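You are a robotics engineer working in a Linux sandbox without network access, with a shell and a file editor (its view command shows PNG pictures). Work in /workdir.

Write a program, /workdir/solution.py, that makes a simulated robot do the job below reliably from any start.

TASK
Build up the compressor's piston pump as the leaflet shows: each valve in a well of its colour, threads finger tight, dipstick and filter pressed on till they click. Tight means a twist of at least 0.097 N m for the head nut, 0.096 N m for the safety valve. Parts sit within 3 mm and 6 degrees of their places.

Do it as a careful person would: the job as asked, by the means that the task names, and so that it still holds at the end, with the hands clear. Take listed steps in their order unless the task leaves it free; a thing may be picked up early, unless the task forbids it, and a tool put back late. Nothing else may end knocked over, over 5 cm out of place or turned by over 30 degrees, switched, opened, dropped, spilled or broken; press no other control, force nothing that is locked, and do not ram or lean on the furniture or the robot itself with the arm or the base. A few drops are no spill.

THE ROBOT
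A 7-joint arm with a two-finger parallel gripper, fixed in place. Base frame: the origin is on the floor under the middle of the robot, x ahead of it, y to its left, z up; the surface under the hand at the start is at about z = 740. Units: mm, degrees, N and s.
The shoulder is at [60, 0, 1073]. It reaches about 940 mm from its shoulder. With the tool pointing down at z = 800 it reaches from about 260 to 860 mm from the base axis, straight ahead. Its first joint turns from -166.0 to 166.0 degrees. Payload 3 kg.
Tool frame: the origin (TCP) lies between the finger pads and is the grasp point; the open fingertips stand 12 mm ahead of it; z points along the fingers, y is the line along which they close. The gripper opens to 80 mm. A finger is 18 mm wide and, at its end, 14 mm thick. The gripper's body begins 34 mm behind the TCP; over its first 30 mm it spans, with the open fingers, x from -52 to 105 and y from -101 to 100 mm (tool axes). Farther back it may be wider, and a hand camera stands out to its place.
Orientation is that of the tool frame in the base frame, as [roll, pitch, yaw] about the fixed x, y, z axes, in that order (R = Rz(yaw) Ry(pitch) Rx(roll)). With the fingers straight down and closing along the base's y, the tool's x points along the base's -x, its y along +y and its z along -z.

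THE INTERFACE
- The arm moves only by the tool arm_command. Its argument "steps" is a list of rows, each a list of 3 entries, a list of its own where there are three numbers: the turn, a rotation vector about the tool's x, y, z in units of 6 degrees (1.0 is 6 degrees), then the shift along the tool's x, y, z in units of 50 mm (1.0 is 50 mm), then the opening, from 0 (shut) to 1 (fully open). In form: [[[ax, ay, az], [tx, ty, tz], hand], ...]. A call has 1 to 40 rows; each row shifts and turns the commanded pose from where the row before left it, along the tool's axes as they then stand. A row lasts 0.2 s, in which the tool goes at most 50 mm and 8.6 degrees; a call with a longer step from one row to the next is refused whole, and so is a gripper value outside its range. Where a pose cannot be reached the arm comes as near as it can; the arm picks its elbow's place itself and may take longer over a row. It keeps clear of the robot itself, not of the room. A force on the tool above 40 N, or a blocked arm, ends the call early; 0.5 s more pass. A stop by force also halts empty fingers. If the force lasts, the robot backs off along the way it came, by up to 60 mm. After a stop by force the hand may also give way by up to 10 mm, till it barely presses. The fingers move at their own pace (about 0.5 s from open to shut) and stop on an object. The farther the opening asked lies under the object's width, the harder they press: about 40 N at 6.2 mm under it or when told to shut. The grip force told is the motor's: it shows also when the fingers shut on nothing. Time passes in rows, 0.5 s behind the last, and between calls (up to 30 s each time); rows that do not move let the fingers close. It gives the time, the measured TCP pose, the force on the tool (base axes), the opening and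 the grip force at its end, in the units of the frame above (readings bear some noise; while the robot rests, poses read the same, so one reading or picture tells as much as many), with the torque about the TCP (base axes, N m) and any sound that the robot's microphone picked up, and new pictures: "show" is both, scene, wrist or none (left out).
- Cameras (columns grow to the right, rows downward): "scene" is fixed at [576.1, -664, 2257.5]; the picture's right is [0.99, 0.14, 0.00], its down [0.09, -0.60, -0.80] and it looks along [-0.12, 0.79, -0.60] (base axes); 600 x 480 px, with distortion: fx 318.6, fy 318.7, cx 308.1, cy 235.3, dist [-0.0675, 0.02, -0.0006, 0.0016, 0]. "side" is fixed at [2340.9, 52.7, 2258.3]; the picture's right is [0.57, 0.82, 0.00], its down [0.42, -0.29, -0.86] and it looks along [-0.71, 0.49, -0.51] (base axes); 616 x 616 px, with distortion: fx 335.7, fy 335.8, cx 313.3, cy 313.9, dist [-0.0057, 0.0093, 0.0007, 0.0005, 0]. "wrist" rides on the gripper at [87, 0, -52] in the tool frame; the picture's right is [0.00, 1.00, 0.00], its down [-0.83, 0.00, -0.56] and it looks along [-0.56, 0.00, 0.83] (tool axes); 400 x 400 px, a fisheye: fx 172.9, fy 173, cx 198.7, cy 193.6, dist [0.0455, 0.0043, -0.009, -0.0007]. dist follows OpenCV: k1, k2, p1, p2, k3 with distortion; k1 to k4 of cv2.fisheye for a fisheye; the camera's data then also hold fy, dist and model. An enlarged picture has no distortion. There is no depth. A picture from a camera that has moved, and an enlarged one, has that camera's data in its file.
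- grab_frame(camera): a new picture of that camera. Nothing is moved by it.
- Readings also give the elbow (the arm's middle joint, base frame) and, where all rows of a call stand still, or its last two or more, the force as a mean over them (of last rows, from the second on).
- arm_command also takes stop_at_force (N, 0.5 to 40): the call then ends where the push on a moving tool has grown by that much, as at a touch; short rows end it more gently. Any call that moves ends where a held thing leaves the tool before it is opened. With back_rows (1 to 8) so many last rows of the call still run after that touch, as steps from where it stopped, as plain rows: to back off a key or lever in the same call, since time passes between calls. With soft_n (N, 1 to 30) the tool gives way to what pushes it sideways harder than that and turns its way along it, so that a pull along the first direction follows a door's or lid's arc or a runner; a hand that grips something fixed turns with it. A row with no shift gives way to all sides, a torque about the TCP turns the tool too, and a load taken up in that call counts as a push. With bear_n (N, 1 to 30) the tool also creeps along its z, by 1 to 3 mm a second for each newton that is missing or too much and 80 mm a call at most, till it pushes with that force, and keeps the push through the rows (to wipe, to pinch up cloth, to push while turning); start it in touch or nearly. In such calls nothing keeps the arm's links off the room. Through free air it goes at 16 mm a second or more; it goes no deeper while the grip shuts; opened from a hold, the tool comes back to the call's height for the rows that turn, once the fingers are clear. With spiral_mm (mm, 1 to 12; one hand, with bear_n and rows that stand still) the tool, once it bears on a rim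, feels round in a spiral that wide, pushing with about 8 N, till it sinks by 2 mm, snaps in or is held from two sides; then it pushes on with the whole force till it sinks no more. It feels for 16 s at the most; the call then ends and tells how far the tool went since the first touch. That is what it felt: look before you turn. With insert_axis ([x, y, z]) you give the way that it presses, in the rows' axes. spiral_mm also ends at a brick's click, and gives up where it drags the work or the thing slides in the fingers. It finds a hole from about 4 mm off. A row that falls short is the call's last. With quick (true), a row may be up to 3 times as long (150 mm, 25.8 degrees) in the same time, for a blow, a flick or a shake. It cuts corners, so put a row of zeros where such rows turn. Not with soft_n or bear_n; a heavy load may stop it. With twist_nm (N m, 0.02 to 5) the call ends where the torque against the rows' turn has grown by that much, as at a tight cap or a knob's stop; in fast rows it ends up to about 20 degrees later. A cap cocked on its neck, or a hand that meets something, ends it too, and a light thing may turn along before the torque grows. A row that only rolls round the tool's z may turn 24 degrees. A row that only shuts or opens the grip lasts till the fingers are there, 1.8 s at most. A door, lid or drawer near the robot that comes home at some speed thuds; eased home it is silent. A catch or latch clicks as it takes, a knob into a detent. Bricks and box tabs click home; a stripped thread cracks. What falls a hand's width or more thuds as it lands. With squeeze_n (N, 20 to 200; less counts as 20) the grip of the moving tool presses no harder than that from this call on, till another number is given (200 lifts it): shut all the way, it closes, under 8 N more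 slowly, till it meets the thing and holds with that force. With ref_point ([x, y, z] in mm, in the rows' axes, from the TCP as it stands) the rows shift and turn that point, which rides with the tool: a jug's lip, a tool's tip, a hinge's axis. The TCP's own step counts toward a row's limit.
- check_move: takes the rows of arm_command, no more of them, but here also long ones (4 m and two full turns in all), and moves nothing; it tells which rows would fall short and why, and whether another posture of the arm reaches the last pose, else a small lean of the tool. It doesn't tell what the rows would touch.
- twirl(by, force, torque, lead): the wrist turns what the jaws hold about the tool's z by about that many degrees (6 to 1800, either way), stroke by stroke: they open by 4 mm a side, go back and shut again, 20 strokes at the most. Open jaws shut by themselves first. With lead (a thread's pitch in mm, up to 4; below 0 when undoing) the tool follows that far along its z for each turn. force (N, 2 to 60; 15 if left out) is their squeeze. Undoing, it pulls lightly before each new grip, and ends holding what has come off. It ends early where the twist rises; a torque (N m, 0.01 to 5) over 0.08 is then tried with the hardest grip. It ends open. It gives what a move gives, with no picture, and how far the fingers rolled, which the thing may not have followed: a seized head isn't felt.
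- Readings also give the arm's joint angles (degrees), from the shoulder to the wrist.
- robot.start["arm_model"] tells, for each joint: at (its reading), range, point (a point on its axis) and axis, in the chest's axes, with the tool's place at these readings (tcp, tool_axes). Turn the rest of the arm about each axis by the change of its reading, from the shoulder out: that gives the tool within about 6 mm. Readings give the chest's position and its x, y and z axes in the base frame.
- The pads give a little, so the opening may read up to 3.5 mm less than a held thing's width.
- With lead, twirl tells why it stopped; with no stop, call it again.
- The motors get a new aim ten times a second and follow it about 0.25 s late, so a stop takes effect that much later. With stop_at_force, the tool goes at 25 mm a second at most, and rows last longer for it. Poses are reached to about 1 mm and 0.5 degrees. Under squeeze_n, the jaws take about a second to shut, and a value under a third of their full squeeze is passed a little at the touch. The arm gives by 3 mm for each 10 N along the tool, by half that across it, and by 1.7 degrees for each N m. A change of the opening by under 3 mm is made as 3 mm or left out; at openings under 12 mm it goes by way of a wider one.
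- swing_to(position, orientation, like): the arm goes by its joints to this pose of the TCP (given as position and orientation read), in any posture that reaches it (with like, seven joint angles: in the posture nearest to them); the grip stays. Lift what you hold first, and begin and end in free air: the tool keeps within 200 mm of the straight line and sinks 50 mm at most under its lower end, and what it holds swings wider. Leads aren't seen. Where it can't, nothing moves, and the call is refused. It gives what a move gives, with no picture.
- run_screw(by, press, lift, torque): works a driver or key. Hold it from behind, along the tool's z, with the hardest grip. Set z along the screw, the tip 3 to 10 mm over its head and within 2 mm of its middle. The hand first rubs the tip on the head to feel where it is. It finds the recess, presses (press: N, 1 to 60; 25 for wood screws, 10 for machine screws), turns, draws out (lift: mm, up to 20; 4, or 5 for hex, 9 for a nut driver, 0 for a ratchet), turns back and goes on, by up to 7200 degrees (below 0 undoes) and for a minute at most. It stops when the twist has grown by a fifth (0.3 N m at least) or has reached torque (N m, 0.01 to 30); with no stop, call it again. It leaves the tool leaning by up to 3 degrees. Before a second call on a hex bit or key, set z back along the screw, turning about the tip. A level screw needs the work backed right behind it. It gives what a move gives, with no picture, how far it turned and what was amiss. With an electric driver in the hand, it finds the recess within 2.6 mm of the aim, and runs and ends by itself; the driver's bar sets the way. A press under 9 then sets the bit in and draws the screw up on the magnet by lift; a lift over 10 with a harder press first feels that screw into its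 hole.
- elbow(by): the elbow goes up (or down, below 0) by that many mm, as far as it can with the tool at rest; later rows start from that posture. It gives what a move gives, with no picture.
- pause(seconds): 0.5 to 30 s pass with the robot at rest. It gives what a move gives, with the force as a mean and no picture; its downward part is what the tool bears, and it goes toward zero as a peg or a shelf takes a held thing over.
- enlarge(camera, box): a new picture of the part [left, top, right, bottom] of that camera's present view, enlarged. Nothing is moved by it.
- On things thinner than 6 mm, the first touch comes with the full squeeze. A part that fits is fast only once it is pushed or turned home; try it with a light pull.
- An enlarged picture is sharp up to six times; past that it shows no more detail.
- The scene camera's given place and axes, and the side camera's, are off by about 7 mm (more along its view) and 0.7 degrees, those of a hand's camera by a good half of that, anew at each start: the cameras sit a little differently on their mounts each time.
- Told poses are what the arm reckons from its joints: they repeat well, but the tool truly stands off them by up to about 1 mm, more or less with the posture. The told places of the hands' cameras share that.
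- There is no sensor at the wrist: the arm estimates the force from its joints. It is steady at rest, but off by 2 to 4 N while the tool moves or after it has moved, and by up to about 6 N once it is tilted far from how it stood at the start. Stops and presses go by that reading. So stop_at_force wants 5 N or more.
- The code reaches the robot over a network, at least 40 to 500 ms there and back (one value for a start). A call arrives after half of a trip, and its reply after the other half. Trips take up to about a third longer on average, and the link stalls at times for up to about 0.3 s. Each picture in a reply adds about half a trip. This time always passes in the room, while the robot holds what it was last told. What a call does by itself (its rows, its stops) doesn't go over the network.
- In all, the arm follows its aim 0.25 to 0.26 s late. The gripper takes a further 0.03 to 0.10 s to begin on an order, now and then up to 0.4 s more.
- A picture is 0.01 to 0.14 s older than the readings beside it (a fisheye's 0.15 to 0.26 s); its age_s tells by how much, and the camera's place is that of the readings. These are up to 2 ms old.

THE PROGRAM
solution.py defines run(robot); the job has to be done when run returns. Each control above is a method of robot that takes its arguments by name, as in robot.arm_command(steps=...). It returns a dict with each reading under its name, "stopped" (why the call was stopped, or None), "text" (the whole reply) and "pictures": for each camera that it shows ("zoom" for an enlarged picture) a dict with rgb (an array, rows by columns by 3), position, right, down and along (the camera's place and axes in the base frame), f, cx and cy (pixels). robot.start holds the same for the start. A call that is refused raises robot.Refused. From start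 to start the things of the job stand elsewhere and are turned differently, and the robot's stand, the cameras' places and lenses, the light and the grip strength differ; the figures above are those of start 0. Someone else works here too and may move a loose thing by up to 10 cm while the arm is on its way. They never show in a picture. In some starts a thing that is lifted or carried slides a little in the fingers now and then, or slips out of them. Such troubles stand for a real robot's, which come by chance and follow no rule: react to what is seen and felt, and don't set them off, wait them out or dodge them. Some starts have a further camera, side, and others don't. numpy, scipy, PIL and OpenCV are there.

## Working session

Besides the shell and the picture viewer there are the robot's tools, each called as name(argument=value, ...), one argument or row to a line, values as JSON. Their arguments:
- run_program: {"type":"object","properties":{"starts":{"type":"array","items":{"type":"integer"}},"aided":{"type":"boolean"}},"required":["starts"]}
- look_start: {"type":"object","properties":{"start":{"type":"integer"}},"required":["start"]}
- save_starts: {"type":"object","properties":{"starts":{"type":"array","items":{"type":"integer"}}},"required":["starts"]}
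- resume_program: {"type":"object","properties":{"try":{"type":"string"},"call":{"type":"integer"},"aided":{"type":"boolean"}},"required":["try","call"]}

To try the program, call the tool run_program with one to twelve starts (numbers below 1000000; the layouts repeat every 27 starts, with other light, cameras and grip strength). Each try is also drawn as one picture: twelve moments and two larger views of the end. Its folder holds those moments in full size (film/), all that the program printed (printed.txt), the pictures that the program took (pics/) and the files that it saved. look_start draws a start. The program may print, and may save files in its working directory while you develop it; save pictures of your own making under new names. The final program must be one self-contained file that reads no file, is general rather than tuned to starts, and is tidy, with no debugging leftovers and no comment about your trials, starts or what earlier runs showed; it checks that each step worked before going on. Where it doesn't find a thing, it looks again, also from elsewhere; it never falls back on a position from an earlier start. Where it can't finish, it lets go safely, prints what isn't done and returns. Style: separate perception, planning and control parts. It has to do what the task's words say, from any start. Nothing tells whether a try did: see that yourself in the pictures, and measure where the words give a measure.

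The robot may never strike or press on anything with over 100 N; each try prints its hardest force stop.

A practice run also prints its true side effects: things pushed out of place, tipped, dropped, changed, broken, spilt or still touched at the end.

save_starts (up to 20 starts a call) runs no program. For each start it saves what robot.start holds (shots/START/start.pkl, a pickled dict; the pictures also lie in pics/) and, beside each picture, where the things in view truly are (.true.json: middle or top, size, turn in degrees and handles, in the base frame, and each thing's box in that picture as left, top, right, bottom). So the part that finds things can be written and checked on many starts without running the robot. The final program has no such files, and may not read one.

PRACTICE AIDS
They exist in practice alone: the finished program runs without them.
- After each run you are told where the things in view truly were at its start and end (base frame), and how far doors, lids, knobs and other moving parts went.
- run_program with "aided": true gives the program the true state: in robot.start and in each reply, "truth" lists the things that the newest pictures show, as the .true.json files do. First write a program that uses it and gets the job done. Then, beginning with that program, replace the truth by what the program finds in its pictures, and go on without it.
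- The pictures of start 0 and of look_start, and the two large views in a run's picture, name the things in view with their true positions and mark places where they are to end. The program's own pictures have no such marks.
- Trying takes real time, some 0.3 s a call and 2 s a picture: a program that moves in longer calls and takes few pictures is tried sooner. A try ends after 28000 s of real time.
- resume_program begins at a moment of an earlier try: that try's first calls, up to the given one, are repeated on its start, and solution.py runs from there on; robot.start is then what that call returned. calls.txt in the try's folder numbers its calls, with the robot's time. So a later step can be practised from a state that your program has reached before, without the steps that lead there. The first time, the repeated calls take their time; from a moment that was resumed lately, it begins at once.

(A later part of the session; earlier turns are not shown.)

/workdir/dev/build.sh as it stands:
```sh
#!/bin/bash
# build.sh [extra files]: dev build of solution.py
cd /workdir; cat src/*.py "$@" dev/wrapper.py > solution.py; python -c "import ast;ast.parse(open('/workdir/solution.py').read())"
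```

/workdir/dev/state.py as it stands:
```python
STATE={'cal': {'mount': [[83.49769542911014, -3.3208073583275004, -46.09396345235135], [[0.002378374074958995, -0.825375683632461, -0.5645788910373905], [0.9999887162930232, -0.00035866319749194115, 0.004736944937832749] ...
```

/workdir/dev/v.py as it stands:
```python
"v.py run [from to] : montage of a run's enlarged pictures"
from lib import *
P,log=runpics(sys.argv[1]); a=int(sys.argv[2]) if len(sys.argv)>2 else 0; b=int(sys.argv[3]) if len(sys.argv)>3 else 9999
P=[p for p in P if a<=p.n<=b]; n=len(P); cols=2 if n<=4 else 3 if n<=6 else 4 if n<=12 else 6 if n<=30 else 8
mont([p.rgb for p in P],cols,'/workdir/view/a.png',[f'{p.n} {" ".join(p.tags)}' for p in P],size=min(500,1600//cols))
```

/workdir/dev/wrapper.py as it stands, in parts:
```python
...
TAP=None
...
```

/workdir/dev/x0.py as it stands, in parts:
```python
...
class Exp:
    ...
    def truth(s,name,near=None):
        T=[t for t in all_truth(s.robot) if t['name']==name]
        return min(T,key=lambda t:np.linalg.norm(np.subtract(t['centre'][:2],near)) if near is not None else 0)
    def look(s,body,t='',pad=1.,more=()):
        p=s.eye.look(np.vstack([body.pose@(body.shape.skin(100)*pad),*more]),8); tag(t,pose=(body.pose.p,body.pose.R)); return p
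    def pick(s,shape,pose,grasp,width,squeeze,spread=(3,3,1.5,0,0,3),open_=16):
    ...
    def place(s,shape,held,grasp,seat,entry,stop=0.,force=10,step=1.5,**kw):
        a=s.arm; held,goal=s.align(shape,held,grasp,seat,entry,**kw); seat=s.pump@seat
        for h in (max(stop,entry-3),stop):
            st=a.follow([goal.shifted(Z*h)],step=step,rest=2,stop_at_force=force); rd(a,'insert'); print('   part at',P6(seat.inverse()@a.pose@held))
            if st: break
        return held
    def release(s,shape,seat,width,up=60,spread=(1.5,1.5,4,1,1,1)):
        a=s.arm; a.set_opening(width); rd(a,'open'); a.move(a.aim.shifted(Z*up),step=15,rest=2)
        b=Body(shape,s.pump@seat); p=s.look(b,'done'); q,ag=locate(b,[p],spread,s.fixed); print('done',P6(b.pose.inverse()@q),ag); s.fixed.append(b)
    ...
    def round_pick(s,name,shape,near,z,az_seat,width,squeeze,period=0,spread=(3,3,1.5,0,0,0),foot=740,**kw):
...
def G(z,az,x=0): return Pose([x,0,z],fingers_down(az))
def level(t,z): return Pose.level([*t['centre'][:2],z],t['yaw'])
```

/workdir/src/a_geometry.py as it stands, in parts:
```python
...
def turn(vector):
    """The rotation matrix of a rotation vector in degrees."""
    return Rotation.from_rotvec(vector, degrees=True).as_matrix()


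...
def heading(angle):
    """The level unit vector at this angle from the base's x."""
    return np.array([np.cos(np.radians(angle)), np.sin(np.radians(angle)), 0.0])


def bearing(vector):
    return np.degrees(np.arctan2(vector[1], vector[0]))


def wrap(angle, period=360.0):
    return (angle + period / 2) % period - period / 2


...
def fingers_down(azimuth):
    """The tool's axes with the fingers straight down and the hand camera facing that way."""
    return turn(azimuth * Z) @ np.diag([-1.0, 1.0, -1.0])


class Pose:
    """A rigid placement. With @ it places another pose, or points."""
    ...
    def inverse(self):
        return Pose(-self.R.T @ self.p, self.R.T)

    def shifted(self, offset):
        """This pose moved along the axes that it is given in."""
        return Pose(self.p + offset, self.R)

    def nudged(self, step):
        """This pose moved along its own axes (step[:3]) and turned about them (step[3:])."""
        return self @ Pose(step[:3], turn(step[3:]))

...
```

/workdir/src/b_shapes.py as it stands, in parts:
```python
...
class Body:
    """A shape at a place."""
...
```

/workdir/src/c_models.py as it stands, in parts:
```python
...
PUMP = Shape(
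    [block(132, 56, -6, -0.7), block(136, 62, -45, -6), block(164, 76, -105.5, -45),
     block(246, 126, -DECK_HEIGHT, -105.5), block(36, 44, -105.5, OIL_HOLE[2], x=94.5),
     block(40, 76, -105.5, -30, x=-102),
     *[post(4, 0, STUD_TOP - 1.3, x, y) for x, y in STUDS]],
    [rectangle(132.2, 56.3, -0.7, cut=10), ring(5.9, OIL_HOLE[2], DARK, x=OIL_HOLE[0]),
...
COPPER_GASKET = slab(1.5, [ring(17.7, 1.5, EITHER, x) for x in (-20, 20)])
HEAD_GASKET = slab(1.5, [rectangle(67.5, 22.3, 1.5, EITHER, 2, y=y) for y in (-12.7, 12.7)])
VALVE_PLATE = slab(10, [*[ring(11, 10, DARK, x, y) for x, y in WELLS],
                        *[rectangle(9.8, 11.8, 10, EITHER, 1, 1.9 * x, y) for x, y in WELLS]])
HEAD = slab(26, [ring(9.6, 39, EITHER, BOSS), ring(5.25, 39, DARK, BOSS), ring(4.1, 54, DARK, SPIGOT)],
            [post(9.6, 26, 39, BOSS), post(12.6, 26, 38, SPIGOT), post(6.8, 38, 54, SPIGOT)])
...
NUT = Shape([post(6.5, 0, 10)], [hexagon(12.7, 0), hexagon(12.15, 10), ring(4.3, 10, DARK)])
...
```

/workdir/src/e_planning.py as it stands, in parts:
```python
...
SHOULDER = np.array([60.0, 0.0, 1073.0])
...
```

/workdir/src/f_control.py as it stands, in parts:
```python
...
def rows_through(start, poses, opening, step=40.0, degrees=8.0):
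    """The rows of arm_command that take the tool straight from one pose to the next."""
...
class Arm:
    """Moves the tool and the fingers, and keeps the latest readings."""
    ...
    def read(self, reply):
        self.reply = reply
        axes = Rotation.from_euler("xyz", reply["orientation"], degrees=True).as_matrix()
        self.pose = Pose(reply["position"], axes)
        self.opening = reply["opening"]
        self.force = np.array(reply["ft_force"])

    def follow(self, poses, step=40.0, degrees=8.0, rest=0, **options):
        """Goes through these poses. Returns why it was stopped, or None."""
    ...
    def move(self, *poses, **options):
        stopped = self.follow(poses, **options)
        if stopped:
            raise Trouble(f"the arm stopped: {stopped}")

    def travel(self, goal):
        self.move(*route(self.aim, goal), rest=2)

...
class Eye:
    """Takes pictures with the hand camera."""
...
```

```bash
cd /workdir && cat > dev/xr.py <<'E'
class Res(Exp):
    def __init__(s,robot,layers):
        s.robot=robot; s.arm=Arm(robot); s.arm.opening_aim=min(80,s.arm.opening); e=s.eye=Eye.__new__(Eye); e.robot=robot; e.arm=s.arm; e.lens=STATE['lens']
        e.told_mounts=[Pose(*STATE['tm'])]*12; e.mount=Pose(*STATE['cal']['mount']); s.pump=Pose(*STATE['cal']['pump'])
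        TAP.log[0]['reply']['truth']=STATE['truth']
        s.fixed=[Body(PUMP,s.pump)]+[Body(sh,s.pump@Pose(p)) for sh,p in layers]
LAYERS=[(COPPER_GASKET,(0,0,0)),(VALVE_PLATE,(0,0,1.5)),(HEAD_GASKET,(0,0,11.5)),(HEAD,(0,0,13))]
def lean(g,a): return g@Pose(axes=turn(a*Y))
def tr(name): print('   truth',[(np.round(t['centre'],1).tolist(),t['yaw'],t.get('tilt')) for t in TAP.last_truth if t['name']==name and t['centre'][2]>790])
def said(x,r): a=x.arm; a.read(r); a.aim=a.pose; a.opening_aim=a.opening; print(TAP.n,r['text'][:700].replace('\n',' | '))
E
cat > dev/x4.py <<'E'
def run(robot):
    x=Res(robot,LAYERS[:3]); a=x.arm
    pose=level(x.truth('cylinder head'),740); g=lean(G(24,0),12); print((pose@g).R[:,2])
    if (pose@g).R[0,2]<0: g=lean(G(24,0),-12)
    held=x.pick(HEAD,pose,g,56,60); seat=Pose([0,0,13])
    x.place(HEAD,held,g,seat,36,stop=-1,step=3); x.release(HEAD,seat,64)
    b=bearing(x.pump.p-SHOULDER)
    for rel in (-45,45,135,0):
        a.travel(Pose(x.pump.p+Z*(150 if rel else 110)+heading(b+rel)*(20 if rel else -30),fingers_down(b+rel))); x.look(x.fixed[-1],'headview')
    print('--- nut')
    held,g=x.round_pick('head nut',NUT,(435,303),13.5,(120,300),13,40,period=60,spread=(3,3,1.5,0,0,8))
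    seat=Pose([56,-19,39])
    x.place(NUT,held,g,seat,10,stop=3,step=.6,force=6,spread=(3,.5,6,1,5,1))
    x.look(Body(NUT,a.pose@held),'nut on',2); tr('head nut')
    for k in range(3):
        r=robot.twirl(by=1800 if k else 360,lead=1.25,torque=0.15); said(x,r); print(list(r.keys()))
        x.look(Body(NUT,x.pump@seat.shifted(Z*4)),'nut twirled',2); tr('head nut')
E
dev/build.sh dev/state.py dev/x0.py dev/xr.py dev/x4.py
```

```text
(no output)
```

resume_program(
  try="015_start2",
  call=153,
  aided=true,
)

```text
start 2: the program ran to its end; ended at 491 s after 51 calls; force stops 0; side effects: none; picture: runs/016_start2/film.png
truly, at the start (base frame, mm): copper gasket middle [223.0, 575.0, 755.0], turned -38.0 degrees; valve plate middle [371.0, 737.0, 745.0], turned -170.0 degrees; delivery valve middle [483.0, 334.0, 747.0], turned 142.0 degrees; intake valve middle [664.0, 322.0, 747.0], turned -16.0 degrees; intake valve middle [763.0, 190.0, 747.0], turned -151.0 degrees; head gasket middle [282.0, 650.0, 755.0], turned -38.0 degrees; cylinder head middle [793.0, 337.0, 767.0], turned 30.0 degrees; pleated element middle [679.0, 162.0, 751.0], turned 74.0 degrees; pump dipstick middle [403.0, 412.0, 750.0], turned -58.0 degrees; safety valve middle [149.0, 754.0, 793.0], turned -52.0 degrees; filter base middle [706.0, 425.0, 749.0], turned 143.0 degrees; filter cover middle [501.0, 216.0, 754.0], turned 163.0 degrees
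truly, at the end (base frame, mm): copper gasket middle [495.0, 495.0, 853.0], turned -45.0 degrees; valve plate middle [495.0, 496.0, 859.0], turned -45.0 degrees; delivery valve middle [500.0, 472.0, 864.0], turned 140.0 degrees; intake valve middle [518.0, 491.0, 864.0], turned -75.0 degrees; intake valve middle [490.0, 519.0, 864.0], turned -132.0 degrees; head gasket middle [495.0, 496.0, 864.0], turned -45.0 degrees; cylinder head middle [495.0, 496.0, 892.0], turned -45.0 degrees; pleated element middle [679.0, 162.0, 751.0], turned 74.0 degrees; head nut middle [357.0, 497.0, 745.0], turned 113.0 degrees; head nut middle [209.0, 469.0, 745.0], turned 46.0 degrees; head nut middle [521.0, 442.0, 896.0], turned 17.0 degrees; pump dipstick middle [403.0, 412.0, 750.0], turned -58.0 degrees; safety valve middle [149.0, 754.0, 793.0], turned -52.0 degrees; filter base middle [706.0, 425.0, 749.0], turned 143.0 degrees; filter cover middle [501.0, 216.0, 754.0], turned 163.0 degrees; gasket rest middle [257.0, 619.0, 747.0], turned -38.0 degrees
pped in row 15: the force on the tool changed by as much as was asked; the commanded pose now lies on the row's line, as far along as the tool got 
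   part at [ 0.64 -0.08  8.39  0.06  0.09 -0.13]
   truth [([521.0, 442.0, 903.0], 15.0, 0)]
46 clock: 369.9 | position: [521.0, 442.1, 911.9] | orientation: [-179.5, 0.5, -104.8] | ft_force: [1.3, -0.1, 0.3] | mean force: [1.42, -0.05, 0.38] | ft_torque: [-0.08, -0.05, 0.24] | opening: 21.8 | finger_force: 0.1 | joint angles: [38.0, 26.1, 6.3, 107.4, -4.0, 46.1, -28.8] | elbow: [221.9, 137.9, 1321.3] | chest position: [0.1, 0.1, 1073.1] | chest axes: [[1.0, 0.0, 0.0], [0.0, 1.0, 0.0], [0.0, 0.0, 1.0]] | fingers rolled: 360.0 | strokes: 4
['stopped', 'text', 'clock', 'position', 'orientation', 'ft_force', 'mean force', 'ft_torque', 'opening', 'finger_force', 'joint angles', 'elbow', 'chest position', 'chest axes', 'fingers rolled', 'strokes', 'truth', 'pictures']
   truth [([521.0, 442.0, 902.0], 15.0, 0)]
48 clock: 429.1 | position: [521.0, 442.6, 909.8] | orientation: [179.7, 0.1, 95.0] | ft_force: [0.2, 0.8, -0.1] | mean force: [-0.06, 0.93, 0.21] | ft_torque: [-0.07, -0.26, 0.12] | opening: 21.4 | finger_force: 0.1 | joint angles: [68.0, 29.1, -26.4, 106.5, 16.6, 48.0, 118.4] | elbow: [176.0, 189.0, 1312.9] | chest position: [0.1, 0.1, 1073.1] | chest axes: [[1.0, 0.0, 0.0], [0.0, 1.0, 0.0], [0.0, 0.0, 1.0]] | fingers rolled: 1060.0 | strokes: 7
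['stopped', 'text', 'clock', 'position', 'orientation', 'ft_force', 'mean force', 'ft_torque', 'opening', 'finger_force', 'joint angles', 'elbow', 'chest position', 'chest axes', 'fingers rolled', 'strokes', 'truth', 'pictures']
   truth [([521.0, 442.0, 898.0], 35.0, 0)]
50 clock: 490.2 | position: [520.8, 441.8, 907.6] | orientation: [-179.5, -0.4, -105.4] | ft_force: [-0.6, 1.8, -0.2] | mean force: [-0.62, 1.78, -0.25] | ft_torque: [-0.13, -0.19, 0.17] | opening: 21.4 | finger_force: 0.2 | joint angles: [38.0, 26.7, 6.4, 106.8, -4.7, 46.8, -27.7] | elbow: [224.0, 140.1, 1318.0] | chest position: [0.1, 0.1, 1073.1] | chest axes: [[1.0, 0.0, 0.0], [0.0, 1.0, 0.0], [0.0, 0.0, 1.0]] | fingers rolled: 724.0 | strokes: 7 | stopped: the twist at the wrist rose to the torque asked for
['stopped', 'text', 'clock', 'position', 'orientation', 'ft_force', 'mean force', 'ft_torque', 'opening', 'finger_force', 'joint angles', 'elbow', 'chest position', 'chest axes', 'fingers rolled', 'strokes', 'truth', 'pictures']
   truth [([521.0, 442.0, 896.0], 17.0, 0)]
cpu 2 s, 51 calls
```

```bash
cd /workdir && cat runs/016_start2/printed.txt | cut -c1-260 | head -40; tail -8 runs/016_start2/calls.txt; ls runs/016_start2/pics | head -5; ls runs/016_start2/pics | wc -l; cd dev && python v.py 016
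```

```text
[-0.18 -0.1  -0.98]
hover [792.88 337.51 740.51] 29.916206341888884 0.799373040752351
  [4] down: p [793.2 338.  764.6] err [0.32 0.49 0.09] F [-0.2  0.9  1.6] T [-0.1   0.08  0.08] op 72.2 0.1  
at [792.92 337.33 740.19] 29.967447824000303 0.8232323232323231 in hand [-0.54 -0.82 -0.2  -0.13 -0.07 -0.25]
  [6] shut: p [792.9 338.7 764.4] err [ 0.02  1.19 -0.11] F [0.5 1.4 1.5] T [-0.26 -0.41  0.08] op 56.0 28.4  
  [7] lift: p [793.3 338.7 793.9] err [ 0.42  1.19 -0.61] F [ 1.5  1.9 -3.6] T [-0.16 -0.14  0.14] op 56.0 27.9  
held [-0.62 -0.03 -0.23 -0.02  0.02 -0.16] 0.8418367346938775
held [-0.49  0.   -3.19 -0.04 -0.21  0.09] 0.7416666666666667
  off [-0.76 -0.29 20.92 -0.09  0.07  0.68]
held [-0.52 -0.02 -3.15 -0.05 -0.24  0.05] 0.7447698744769875
  off [-0.42 -0.19 11.65  0.29  0.23 -0.39]
held [-0.55  0.1  -3.12  0.06 -0.24  0.17] 0.7394957983193278
  off [ 0.41  0.36  4.31  0.14 -0.45  0.24]
  [16] insert: p [495.4 495.2 925. ] err [-0.39  0.25 -0.35] F [ 0.2  0.9 -3.7] T [-0.05 -0.07  0.04] op 55.8 28.0  
   part at [ 0.45  0.16 32.87 -0.24 -0.24  0.17]
  [17] insert: p [495.4 494.8 892.2] err [-0.39 -0.15  0.85] F [ 3.7  1.2 -0.2] T [-0.16 -0.1  -0.11] op 55.8 28.0  
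   part at [ 0.68 -0.03  0.07 -0.04 -0.14  0.21]
  [18] open: p [495.2 494.7 891.3] err [-0.59 -0.25 -0.05] F [1.5 2.1 0.7] T [-0.24 -0.11 -0.03] op 63.8 0.0  
done [-0.07 -0.14 -0.39  0.05  0.1   0.02] 0.7642857142857142
--- nut
hover [434.49 302.15 741.58] -40.499034747847965 0.9247311827956989
  [32] down: p [434.7 301.9 754.7] err [ 0.21 -0.25 -0.38] F [-0.4  0.   1.9] T [-0.06 -0.24  0.22] op 29.0 0.1  
at [434.66 302.79 740.34] -40.45823804013794 0.8723404255319149 in hand [-0.35  1.09 -0.73 -0.08 -0.09 -0.09]
  [34] shut: p [434.6 301.9 754.7] err [ 0.11 -0.25 -0.38] F [-0.4  0.1  1.9] T [-0.07 -0.23  0.2 ] op 12.6 27.8  
  [35] lift: p [434.4 301.8 784.7] err [-0.09 -0.35 -0.38] F [ 1.8  0.6 -0.3] T [-0.09 -0.12  0.1 ] op 12.6 28.5  
held [-0.79  1.2  -0.85  0.23  0.24 -0.08] 0.9468085106382979
held [-0.81  1.23 -0.92  0.16  0.43 -0.16] 0.8936170212765957
  off [-0.51 -0.43 24.52 -0.04  0.18  0.24]
held [-0.83  1.19 -0.86  0.03  0.5  -0.1 ] 0.9255319148936169
  off [-0.46 -0.13 11.84 -0.2   0.26 -0.18]
held [-0.21  0.21 -0.3  -0.62  0.27 -0.39] 0.7978723404255318
  off [ 0.83 -0.56  4.26 -0.71 -0.27 -0.15]
  [44] insert: p [520.9 441.8 913.2] err [0. 0. 0.] F [-0.4  2.   0.7] T [-0.14 -0.23  0.19] op 12.6 28.3 stopped in row 15: the force on the tool changed by as much as was asked; the commanded pose now lies on the row's line, as far along as the tool got 
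   part at [ 0.64 -0.08  8.39  0.06  0.09 -0.13]
   truth [([521.0, 442.0, 903.0], 15.0, 0)]
46 clock: 369.9 | position: [521.0, 442.1, 911.9] | orientation: [-179.5, 0.5, -104.8] | ft_force: [1.3, -0.1, 0.3] | mean force: [1.42, -0.05, 0.38] | ft_torque: [-0.08, -0.05, 0.24] | opening: 21.8 | finger_force: 0.1 | joint angles: [38.0, 26.1, 6.3, 107.4,
['stopped', 'text', 'clock', 'position', 'orientation', 'ft_force', 'mean force', 'ft_torque', 'opening', 'finger_force', 'joint angles', 'elbow', 'chest position', 'chest axes', 'fingers rolled', 'strokes', 'truth', 'pictures']
   truth [([521.0, 442.0, 902.0], 15.0, 0)]
48 clock: 429.1 | position: [521.0, 442.6, 909.8] | orientation: [179.7, 0.1, 95.0] | ft_force: [0.2, 0.8, -0.1] | mean force: [-0.06, 0.93, 0.21] | ft_torque: [-0.07, -0.26, 0.12] | opening: 21.4 | finger_force: 0.1 | joint angles: [68.0, 29.1, -26.4, 106.5, 
['stopped', 'text', 'clock', 'position', 'orientation', 'ft_force', 'mean force', 'ft_torque', 'opening', 'finger_force', 'joint angles', 'elbow', 'chest position', 'chest axes', 'fingers rolled', 'strokes', 'truth', 'pictures']
197 343.5 s arm_command
198 343.6 s enlarge
199 369.9 s twirl
200 370.1 s enlarge
201 429.1 s twirl
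202 429.3 s enlarge
203 490.2 s twirl
204 490.4 s enlarge
183_zoom.json
183_zoom.png
185_zoom.json
185_zoom.png
189_zoom.json
44
```

View /workdir/view/a.png

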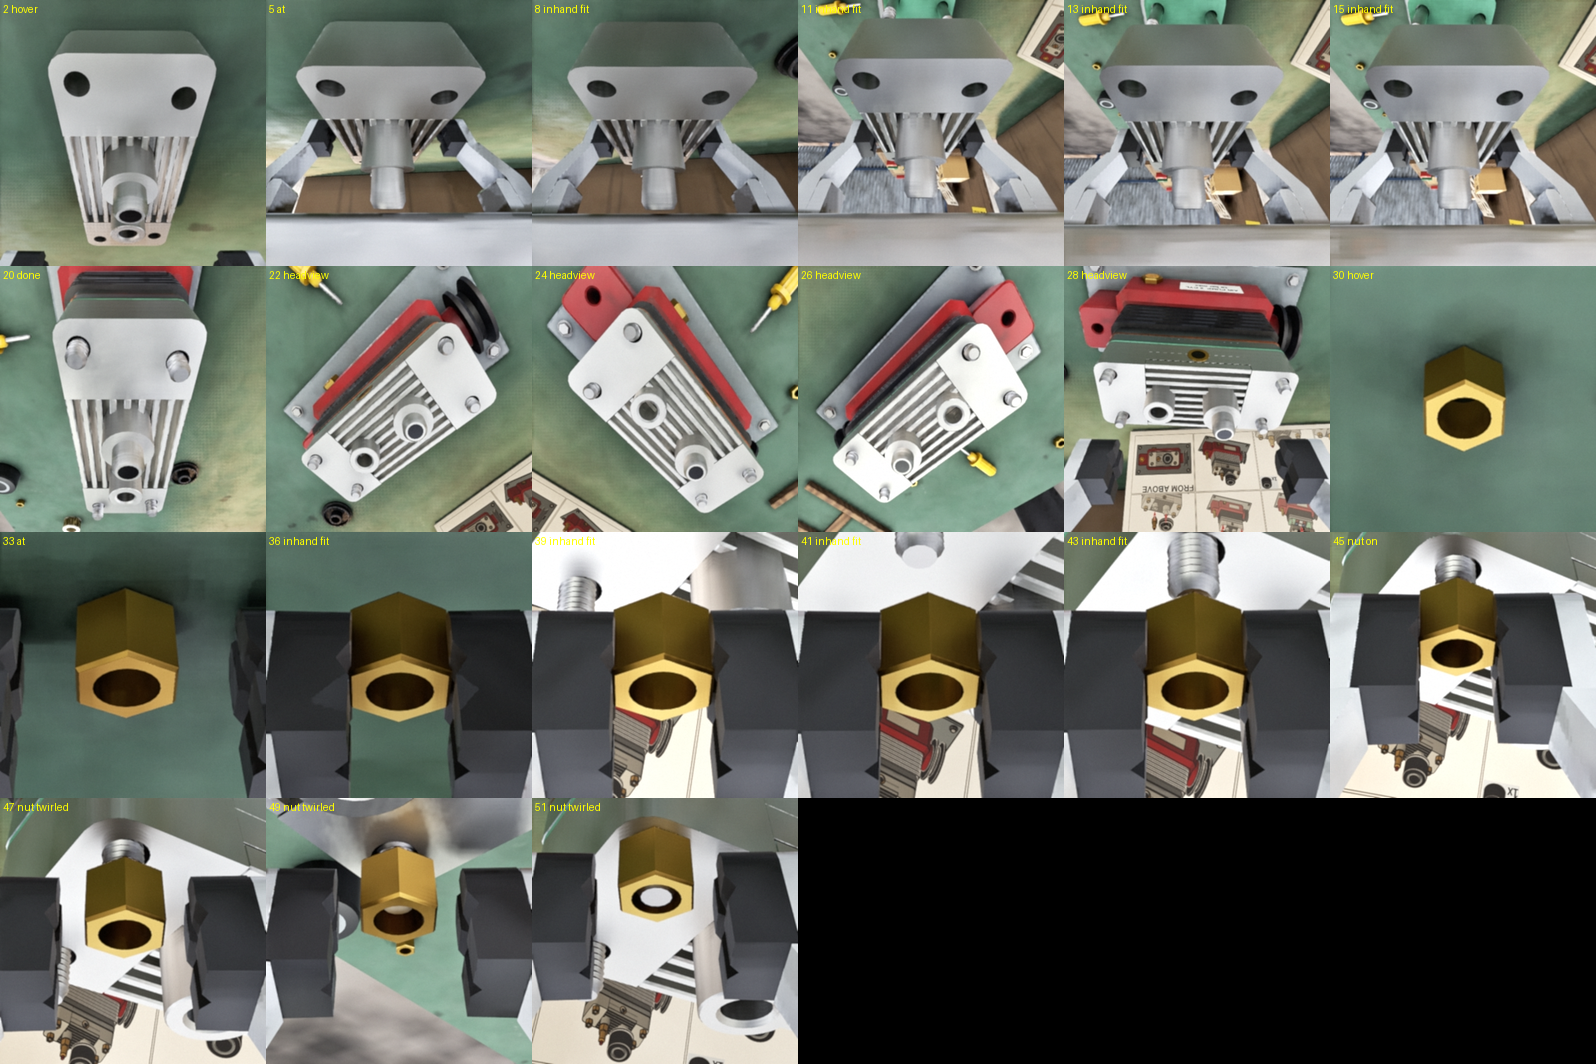

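```bash
cd /workdir && cat >> dev/xr.py <<'E'
def said(x,r,t=''):
    a=x.arm; a.read(r); a.aim=a.pose; a.opening_aim=a.opening
    print(TAP.n,t,r['clock'],(x.pump.inverse()@a.pose).p,'az %.0f'%bearing((x.pump.inverse()@a.pose).R[:,0]*-1+0*X),'q7',r['joint angles'][6],'F',a.force,'T',r['ft_torque'][2],'op',a.opening,{k:v for k,v in r.items() if k not in ('text','clock','position','orientation','ft_force','mean force','ft_torque','opening','finger_force','joint angles','elbow','chest position','chest axes','truth','pictures')})
E
cat > dev/x5.py <<'E'
def run(robot):
    x=Res(robot,LAYERS); a=x.arm; seat=Pose([56,-19,39])
    a.move(a.aim.shifted(Z*40))
    print('--- nut 2')
    held,g=x.round_pick('head nut',NUT,(357,497),13.5,(50,230),13,40,period=60,spread=(3,3,1.5,0,0,8))
    seat=Pose([51,19,39])
    x.place(NUT,held,g,seat,10,stop=3,step=.6,force=6,spread=(3,.5,6,1,5,1))
    for by in (60,90,120,150,180,240,1800,1800):
        r=robot.twirl(by=by,lead=1.25,torque=0.15); said(x,r,by)
        x.look(Body(NUT,x.pump@seat.shifted(Z*4)),'nut twirled',2); tr('head nut')
        if r['stopped']: break
    for tq in (.15,.15,.2,.3,.5,1,2):
        r=robot.twirl(by=60,lead=1.25,torque=tq); said(x,r,tq)
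        x.look(Body(NUT,x.pump@seat.shifted(Z*4)),'nut tight',2); tr('head nut')
E
dev/build.sh dev/state.py dev/x0.py dev/xr.py dev/x5.py
```

```text
(no output)
```

resume_program(
  try="016_start2",
  call=204,
  aided=true,
)

```text
start 2: the program ran to its end; ended at 603 s after 40 calls; force stops 0; side effects: none; picture: runs/017_start2/film.png
truly, at the start (base frame, mm): copper gasket middle [223.0, 575.0, 755.0], turned -38.0 degrees; valve plate middle [371.0, 737.0, 745.0], turned -170.0 degrees; delivery valve middle [483.0, 334.0, 747.0], turned 142.0 degrees; intake valve middle [664.0, 322.0, 747.0], turned -16.0 degrees; intake valve middle [763.0, 190.0, 747.0], turned -151.0 degrees; head gasket middle [282.0, 650.0, 755.0], turned -38.0 degrees; cylinder head middle [793.0, 337.0, 767.0], turned 30.0 degrees; pleated element middle [679.0, 162.0, 751.0], turned 74.0 degrees; pump dipstick middle [403.0, 412.0, 750.0], turned -58.0 degrees; safety valve middle [149.0, 754.0, 793.0], turned -52.0 degrees; filter base middle [706.0, 425.0, 749.0], turned 143.0 degrees; filter cover middle [501.0, 216.0, 754.0], turned 163.0 degrees
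truly, at the end (base frame, mm): copper gasket middle [495.0, 495.0, 853.0], turned -45.0 degrees; valve plate middle [495.0, 496.0, 859.0], turned -45.0 degrees; head gasket middle [494.0, 496.0, 864.0], turned -45.0 degrees; cylinder head middle [494.0, 495.0, 892.0], turned -45.0 degrees; pleated element middle [679.0, 162.0, 751.0], turned 74.0 degrees; head nut middle [209.0, 469.0, 745.0], turned 46.0 degrees; head nut middle [521.0, 442.0, 896.0], turned 19.0 degrees; pump dipstick middle [403.0, 412.0, 750.0], turned -58.0 degrees; safety valve middle [149.0, 754.0, 793.0], turned -52.0 degrees; filter base middle [706.0, 425.0, 749.0], turned 143.0 degrees; filter cover middle [501.0, 216.0, 754.0], turned 163.0 degrees; leaflet middle [612.0, 794.0, 873.0], turned -38.0 degrees; gasket rest middle [257.0, 619.0, 747.0], turned -38.0 degrees
trokes': 1}
   truth [([544.0, 472.0, 903.0], -173.0, 0), ([521.0, 442.0, 896.0], 19.0, 0)]
21 90 536.8 [52.03 20.35 60.19] az 81 q7 8.8 F [-0.4  2.1  0.6] T 0.35 op 21.8 {'stopped': None, 'fingers rolled': 90.0, 'strokes': 2}
   truth [([544.0, 472.0, 903.0], 96.0, 0), ([521.0, 442.0, 896.0], 19.0, 0)]
23 120 544.7 [54.58 18.94 60.09] az -39 q7 118.6 F [ 5.4  0.8 -0.5] T 0.12 op 21.0 {'stopped': None, 'fingers rolled': 120.0, 'strokes': 2}
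   truth [([544.0, 472.0, 902.0], -24.0, 0), ([521.0, 442.0, 896.0], 19.0, 0)]
25 150 573.9 [49.34 24.45 61.99] az -66 q7 118.9 F [0.3 3.1 0.4] T 0.05 op 12.6 {'stopped': 'the arm has no room for the strokes', 'fingers rolled': 3.0, 'strokes': 3}
   truth [([544.0, 472.0, 902.0], -51.0, 0), ([521.0, 442.0, 896.0], 19.0, 0)]
27 0.15 588.0 [41.41 31.51 58.79] az -44 q7 98.1 F [0.  0.7 0.9] T 0.25 op 0.0 {'stopped': 'the grip shut on nothing', 'fingers rolled': 0.0, 'strokes': 0}
   truth [([544.0, 472.0, 902.0], -96.0, 0), ([521.0, 442.0, 896.0], 19.0, 0)]
29 0.15 590.5 [41.41 31.51 58.79] az -44 q7 98.1 F [0.  0.8 0.9] T 0.26 op 0.0 {'stopped': 'the jaws are shut, and hold nothing', 'fingers rolled': 0.0, 'strokes': 0}
   truth [([544.0, 472.0, 902.0], -96.0, 0), ([521.0, 442.0, 896.0], 19.0, 0)]
31 0.2 593.0 [41.41 31.51 58.79] az -44 q7 98.1 F [0.  0.7 0.9] T 0.24 op 0.0 {'stopped': 'the jaws are shut, and hold nothing', 'fingers rolled': 0.0, 'strokes': 0}
   truth [([544.0, 472.0, 902.0], -96.0, 0), ([521.0, 442.0, 896.0], 19.0, 0)]
33 0.3 595.4 [41.41 31.51 58.79] az -44 q7 98.1 F [-0.1  0.6  0.9] T 0.24 op 0.0 {'stopped': 'the jaws are shut, and hold nothing', 'fingers rolled': 0.0, 'strokes': 0}
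   truth [([544.0, 472.0, 902.0], -96.0, 0), ([521.0, 442.0, 896.0], 19.0, 0)]
35 0.5 597.9 [41.41 31.51 58.79] az -44 q7 98.1 F [-0.1  0.7  0.9] T 0.25 op 0.0 {'stopped': 'the jaws are shut, and hold nothing', 'fingers rolled': 0.0, 'strokes': 0}
   truth [([544.0, 472.0, 902.0], -96.0, 0), ([521.0, 442.0, 896.0], 19.0, 0)]
37 1 600.4 [41.41 31.51 58.79] az -44 q7 98.1 F [-0.1  0.6  0.9] T 0.23 op 0.0 {'stopped': 'the jaws are shut, and hold nothing', 'fingers rolled': 0.0, 'strokes': 0}
   truth [([544.0, 472.0, 902.0], -96.0, 0), ([521.0, 442.0, 896.0], 19.0, 0)]
39 2 602.8 [41.41 31.51 58.79] az -44 q7 98.1 F [0.  0.7 0.9] T 0.25 op 0.0 {'stopped': 'the jaws are shut, and hold nothing', 'fingers rolled': 0.0, 'strokes': 0}
   truth [([544.0, 472.0, 902.0], -96.0, 0), ([521.0, 442.0, 896.0], 19.0, 0)]
cpu 1 s, 40 calls
```

```bash
cd /workdir && cat runs/017_start2/printed.txt | cut -c1-260 | head -22; cd dev && python v.py 017 0 28
```

```text
--- nut 2
hover [356.94 497.13 740.42] 173.64633618157626 0.8387096774193548
  [5] down: p [357.  497.2 753.4] err [ 0.06  0.07 -0.52] F [-1.4  1.5  1.7] T [-0.19 -0.22  0.05] op 28.6 0.1  
at [357.69 496.79 740.33] 172.71157579197114 0.9247311827956989 in hand [-1.01  0.24  0.21 -0.09  0.26 -1.03]
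  [7] shut: p [356.9 497.2 753.4] err [-0.04  0.07 -0.52] F [-1.4  1.4  1.8] T [-0.19 -0.23  0.06] op 12.6 27.8  
  [8] lift: p [356.7 497.4 782.9] err [-0.24  0.27 -1.02] F [-2.   0.  -1.1] T [-0.02 -0.67  0.17] op 12.6 28.0  
held [ 0.25  0.13  0.63 -0.42 -0.42 -0.89] 0.6739130434782609
held [ 0.38  0.18 -0.22 -0.69 -0.7  -1.17] 0.7096774193548389
  off [-0.29  0.02 21.53  0.06 -0.35 -0.26]
held [ 0.69  0.61  0.08 -0.33 -0.82 -0.95] 0.7096774193548389
  off [ 0.29  0.54 12.43  0.19 -0.03 -0.04]
held [ 0.94  0.93  0.32 -0.27 -1.12 -0.94] 0.6666666666666666
  off [ 0.28  0.02  4.74  0.27 -0.33 -0.02]
  [17] insert: p [543.4 472.2 912.9] err [ 0.06 -0.59  0.71] F [ 1.3 -0.7  3.4] T [-0.12  0.04  0.14] op 12.6 27.9  
   part at [ 0.84 -0.07  8.69 -0.1   0.03  0.02]
  [18] insert: p [543.4 472.2 912.9] err [0. 0. 0.] F [2.2 0.2 0.1] T [-0.09  0.04  0.14] op 12.6 28.1 stopped in row 6: the force on the tool changed by as much as was asked; the commanded pose now lies on the row's line, as far along as the tool got 
   part at [ 0.84 -0.07  8.69 -0.1   0.03  0.02]
19 60 529.1 [50.83 18.3  60.59] az 171 q7 -77.6 F [ 0.4  1.7 -0.1] T 0.32 op 21.8 {'stopped': None, 'fingers rolled': 60.0, 'strokes': 1}
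   truth [([544.0, 472.0, 903.0], -173.0, 0), ([521.0, 442.0, 896.0], 19.0, 0)]
21 90 536.8 [52.03 20.35 60.19] az 81 q7 8.8 F [-0.4  2.1  0.6] T 0.35 op 21.8 {'stopped': None, 'fingers rolled': 90.0, 'strokes': 2}
   truth [([544.0, 472.0, 903.0], 96.0, 0), ([521.0, 442.0, 896.0], 19.0, 0)]
23 120 544.7 [54.58 18.94 60.09] az -39 q7 118.6 F [ 5.4  0.8 -0.5] T 0.12 op 21.0 {'stopped': None, 'fingers rolled': 120.0, 'strokes': 2}
```

View /workdir/view/a.png

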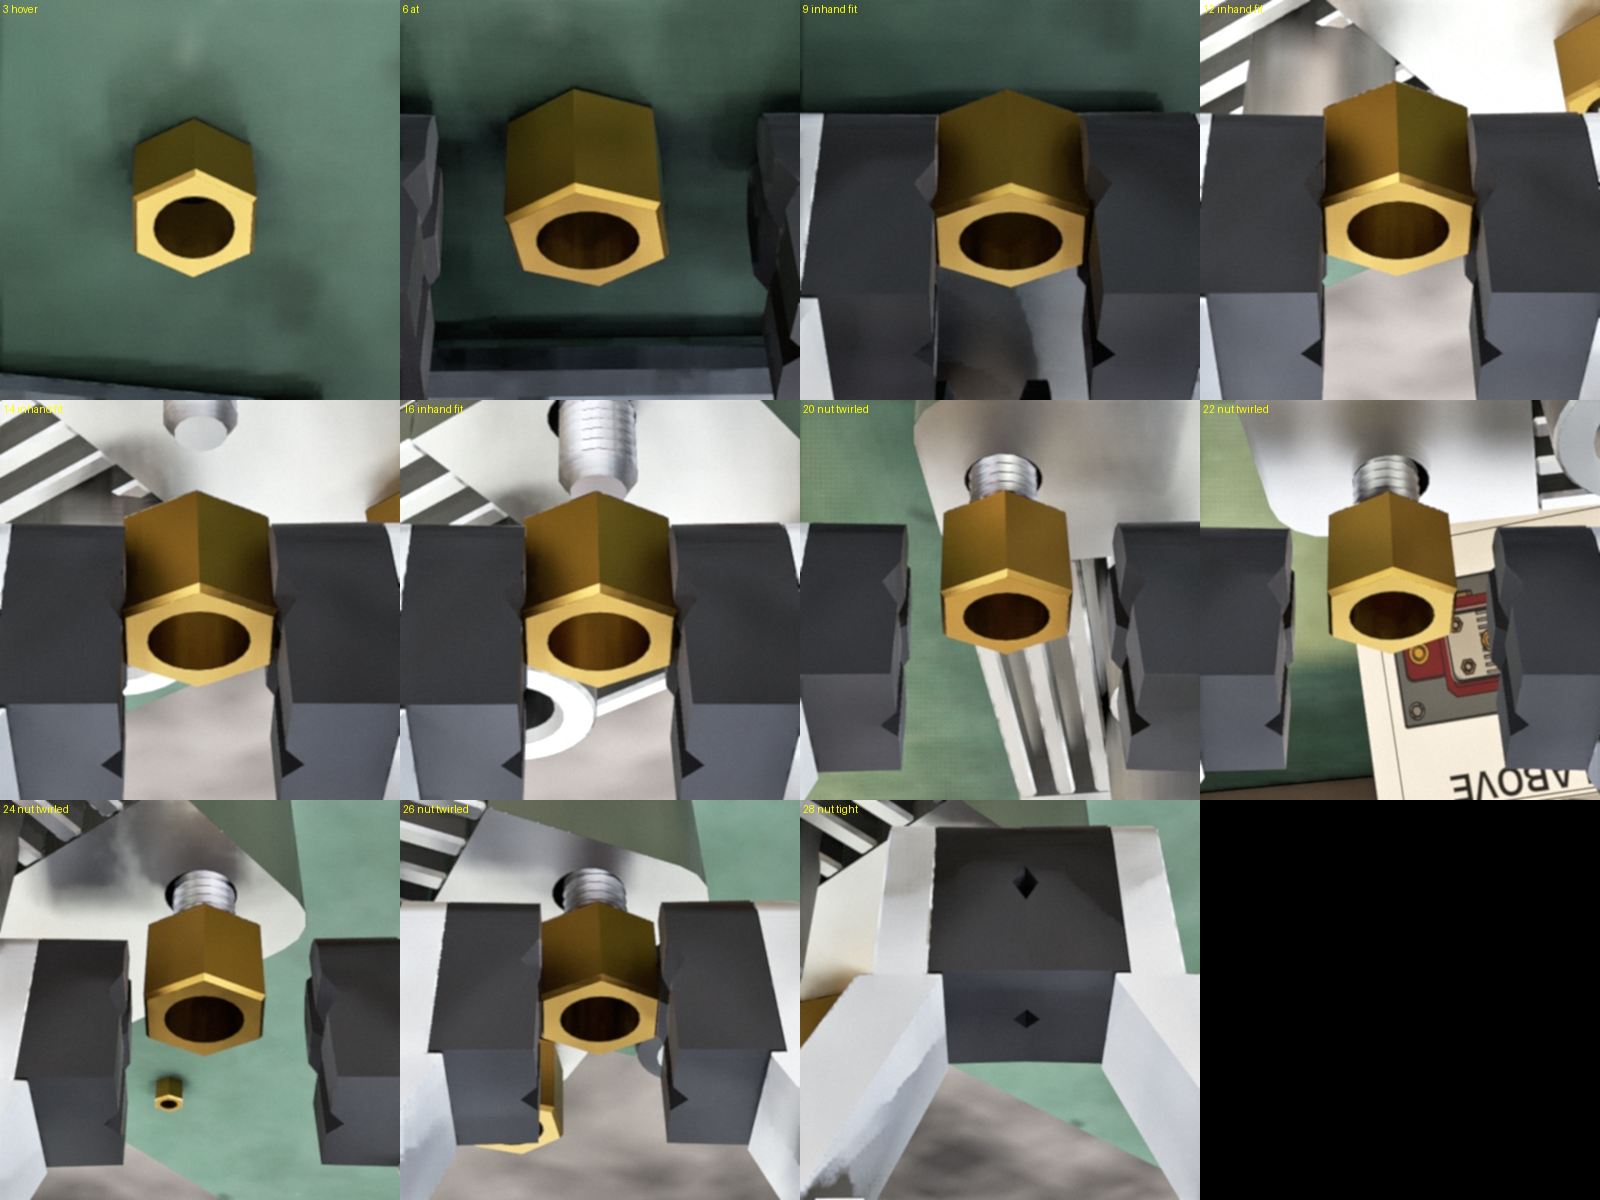

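```bash
cd /workdir && cat > dev/x6.py <<'E'
def run(robot):
    x=Res(robot,LAYERS); a=x.arm; seat=Pose([51,19,39]); a.opening_aim=0
    here=x.pump.inverse()@a.pose; az=bearing(-here.R[:,0]); print(here.p,az)
    def at(z,d): return x.pump@Pose([51,19,z],fingers_down(az+d))
    z=here.p[2]-.5; lo=-30; d=0
    for k in range(48):
        z-=1.25*(d-lo)/360
        t0=a.reply['clock']; T0=a.reply['ft_torque'][2]
        st=a.follow([at(z,lo)],degrees=20 if k<25 else 8,rest=0,twist_nm=.1,squeeze_n=20); r=a.reply
        q=x.pump.inverse()@a.pose
        print(k,TAP.n,'%.1f'%(r['clock']-t0),q.p,'az %.1f'%wrap(bearing(-q.R[:,0])-az),'F',a.force,'T',T0,r['ft_torque'][2],'op',a.opening,r['finger_force'],(st or '')[:60],r.get('sounds',''),end=' ')
        if st and k>30: break
        a.opening_aim=18.5; d=30
        rows=rows_through(a.aim,[a.aim],18.5)+rows_through(a.aim,[at(z,d)],18.5,degrees=20)+rows_through(at(z,d),[at(z,d)],18.5)+rows_through(at(z,d),[at(z,d)],0)
        a.read(robot.arm_command(steps=rows,show='wrist' if k%4==0 else 'none',squeeze_n=20)); a.aim=at(z,d); a.opening_aim=0; print('%.1f'%(a.reply['clock']-t0),a.opening,a.reply['stopped'] or '')
        if k%4==0: tr('head nut')
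    x.look(Body(NUT,x.pump@seat.shifted(Z*4)),'nut tight',2); tr('head nut')
    for k in range(15):
        a.follow([a.aim.nudged(np.array([0,0,0,0,0,2.]))],rest=3,squeeze_n=20 if k<8 else 200); said(x,a.reply,k); a.opening_aim=0
    x.look(Body(NUT,x.pump@seat.shifted(Z*4)),'nut tight',2); tr('head nut')
E
dev/build.sh dev/state.py dev/x0.py dev/xr.py dev/x6.py
```

```text
(no output)
```

resume_program(
  try="017_start2",
  call=222,
  aided=true,
)

```text
start 2: the program ran to its end; ended at 691 s after 84 calls; force stops 0; side effects: twin nut0 is still touched; picture: runs/018_start2/film.png
truly, at the start (base frame, mm): copper gasket middle [223.0, 575.0, 755.0], turned -38.0 degrees; valve plate middle [371.0, 737.0, 745.0], turned -170.0 degrees; delivery valve middle [483.0, 334.0, 747.0], turned 142.0 degrees; intake valve middle [664.0, 322.0, 747.0], turned -16.0 degrees; intake valve middle [763.0, 190.0, 747.0], turned -151.0 degrees; head gasket middle [282.0, 650.0, 755.0], turned -38.0 degrees; cylinder head middle [793.0, 337.0, 767.0], turned 30.0 degrees; pleated element middle [679.0, 162.0, 751.0], turned 74.0 degrees; pump dipstick middle [403.0, 412.0, 750.0], turned -58.0 degrees; safety valve middle [149.0, 754.0, 793.0], turned -52.0 degrees; filter base middle [706.0, 425.0, 749.0], turned 143.0 degrees; filter cover middle [501.0, 216.0, 754.0], turned 163.0 degrees
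truly, at the end (base frame, mm): copper gasket middle [495.0, 495.0, 853.0], turned -45.0 degrees; valve plate middle [495.0, 496.0, 859.0], turned -45.0 degrees; head gasket middle [495.0, 496.0, 864.0], turned -45.0 degrees; cylinder head middle [495.0, 496.0, 892.0], turned -45.0 degrees; pleated element middle [679.0, 162.0, 751.0], turned 74.0 degrees; head nut middle [544.0, 472.0, 899.0], turned 63.0 degrees; head nut middle [562.0, 155.0, 745.0], turned -84.0 degrees; head nut middle [521.0, 442.0, 896.0], turned 19.0 degrees; pump dipstick middle [403.0, 412.0, 750.0], turned -58.0 degrees; safety valve middle [149.0, 754.0, 793.0], turned -52.0 degrees; filter base middle [706.0, 425.0, 749.0], turned 143.0 degrees; filter cover middle [501.0, 216.0, 754.0], turned 163.0 degrees; leaflet middle [612.0, 794.0, 873.0], turned -38.0 degrees; gasket rest middle [257.0, 619.0, 747.0], turned -38.0 degrees
.0], 19.0, 0)]
69 0 669.8 [51.61 18.65 53.19] az -104 q7 -151.7 F [2.  1.6 0.2] T 0.18 op 12.6 {'stopped': None, "joints allow a turn about the tool's z of": [310.0, -70.0]}
70 1 671.3 [51.61 18.65 53.19] az -106 q7 -150.0 F [1.9 1.  0.2] T 0.13 op 12.6 {'stopped': None, "joints allow a turn about the tool's z of": [310.0, -70.0]}
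71 2 672.8 [51.61 18.65 53.19] az -108 q7 -147.9 F [1.8 1.6 0.8] T 0.2 op 12.6 {'stopped': None, "joints allow a turn about the tool's z of": [310.0, -70.0]}
72 3 674.3 [51.61 18.65 53.19] az -110 q7 -146.1 F [1.5 1.4 1. ] T 0.07 op 12.6 {'stopped': None, "joints allow a turn about the tool's z of": [300.0, -70.0]}
73 4 675.8 [51.61 18.65 53.19] az -112 q7 -144.3 F [1.4 1.8 0.1] T 0.07 op 12.6 {'stopped': None, "joints allow a turn about the tool's z of": [300.0, -80.0]}
74 5 677.3 [51.61 18.65 53.19] az -114 q7 -142.4 F [1.7 1.5 0.7] T 0.11 op 12.6 {'stopped': None, "joints allow a turn about the tool's z of": [300.0, -80.0]}
75 6 678.8 [51.61 18.65 53.19] az -116 q7 -140.6 F [1.7 1.2 1. ] T 0.18 op 12.6 {'stopped': None, "joints allow a turn about the tool's z of": [300.0, -80.0]}
76 7 680.3 [51.61 18.65 53.19] az -118 q7 -138.7 F [0.9 1.3 1.7] T 0.14 op 12.6 {'stopped': None, "joints allow a turn about the tool's z of": [300.0, -80.0]}
77 8 681.7 [51.61 18.65 53.19] az -120 q7 -137.0 F [0.7 1.5 1.3] T 0.15 op 12.6 {'stopped': None, "joints allow a turn about the tool's z of": [290.0, -80.0]}
78 9 683.2 [51.68 18.58 53.19] az -122 q7 -134.9 F [0.1 0.8 0.1] T 0.0 op 12.6 {'stopped': None, "joints allow a turn about the tool's z of": [290.0, -90.0]}
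79 10 684.7 [51.68 18.58 53.19] az -124 q7 -133.0 F [0.4 0.5 0.1] T 0.14 op 12.6 {'stopped': None, "joints allow a turn about the tool's z of": [290.0, -90.0]}
80 11 686.2 [51.68 18.58 53.19] az -126 q7 -131.1 F [0.7 0.8 0.5] T 0.11 op 12.6 {'stopped': None, "joints allow a turn about the tool's z of": [290.0, -90.0]}
81 12 687.7 [51.68 18.58 53.19] az -128 q7 -129.3 F [0.3 0.3 1.1] T 0.02 op 12.6 {'stopped': None, "joints allow a turn about the tool's z of": [290.0, -90.0]}
82 13 689.2 [51.68 18.58 53.19] az -130 q7 -127.7 F [0.1 0.4 0.7] T 0.29 op 12.6 {'stopped': None, "joints allow a turn about the tool's z of": [280.0, -90.0]}
83 14 690.7 [51.75 18.65 53.19] az -132 q7 -125.7 F [0.1 0.8 0.6] T 0.06 op 12.6 {'stopped': None, "joints allow a turn about the tool's z of": [280.0, -100.0]}
   truth [([544.0, 472.0, 899.0], 63.0, 0), ([521.0, 442.0, 896.0], 19.0, 0)]
cpu 0 s, 84 calls
```

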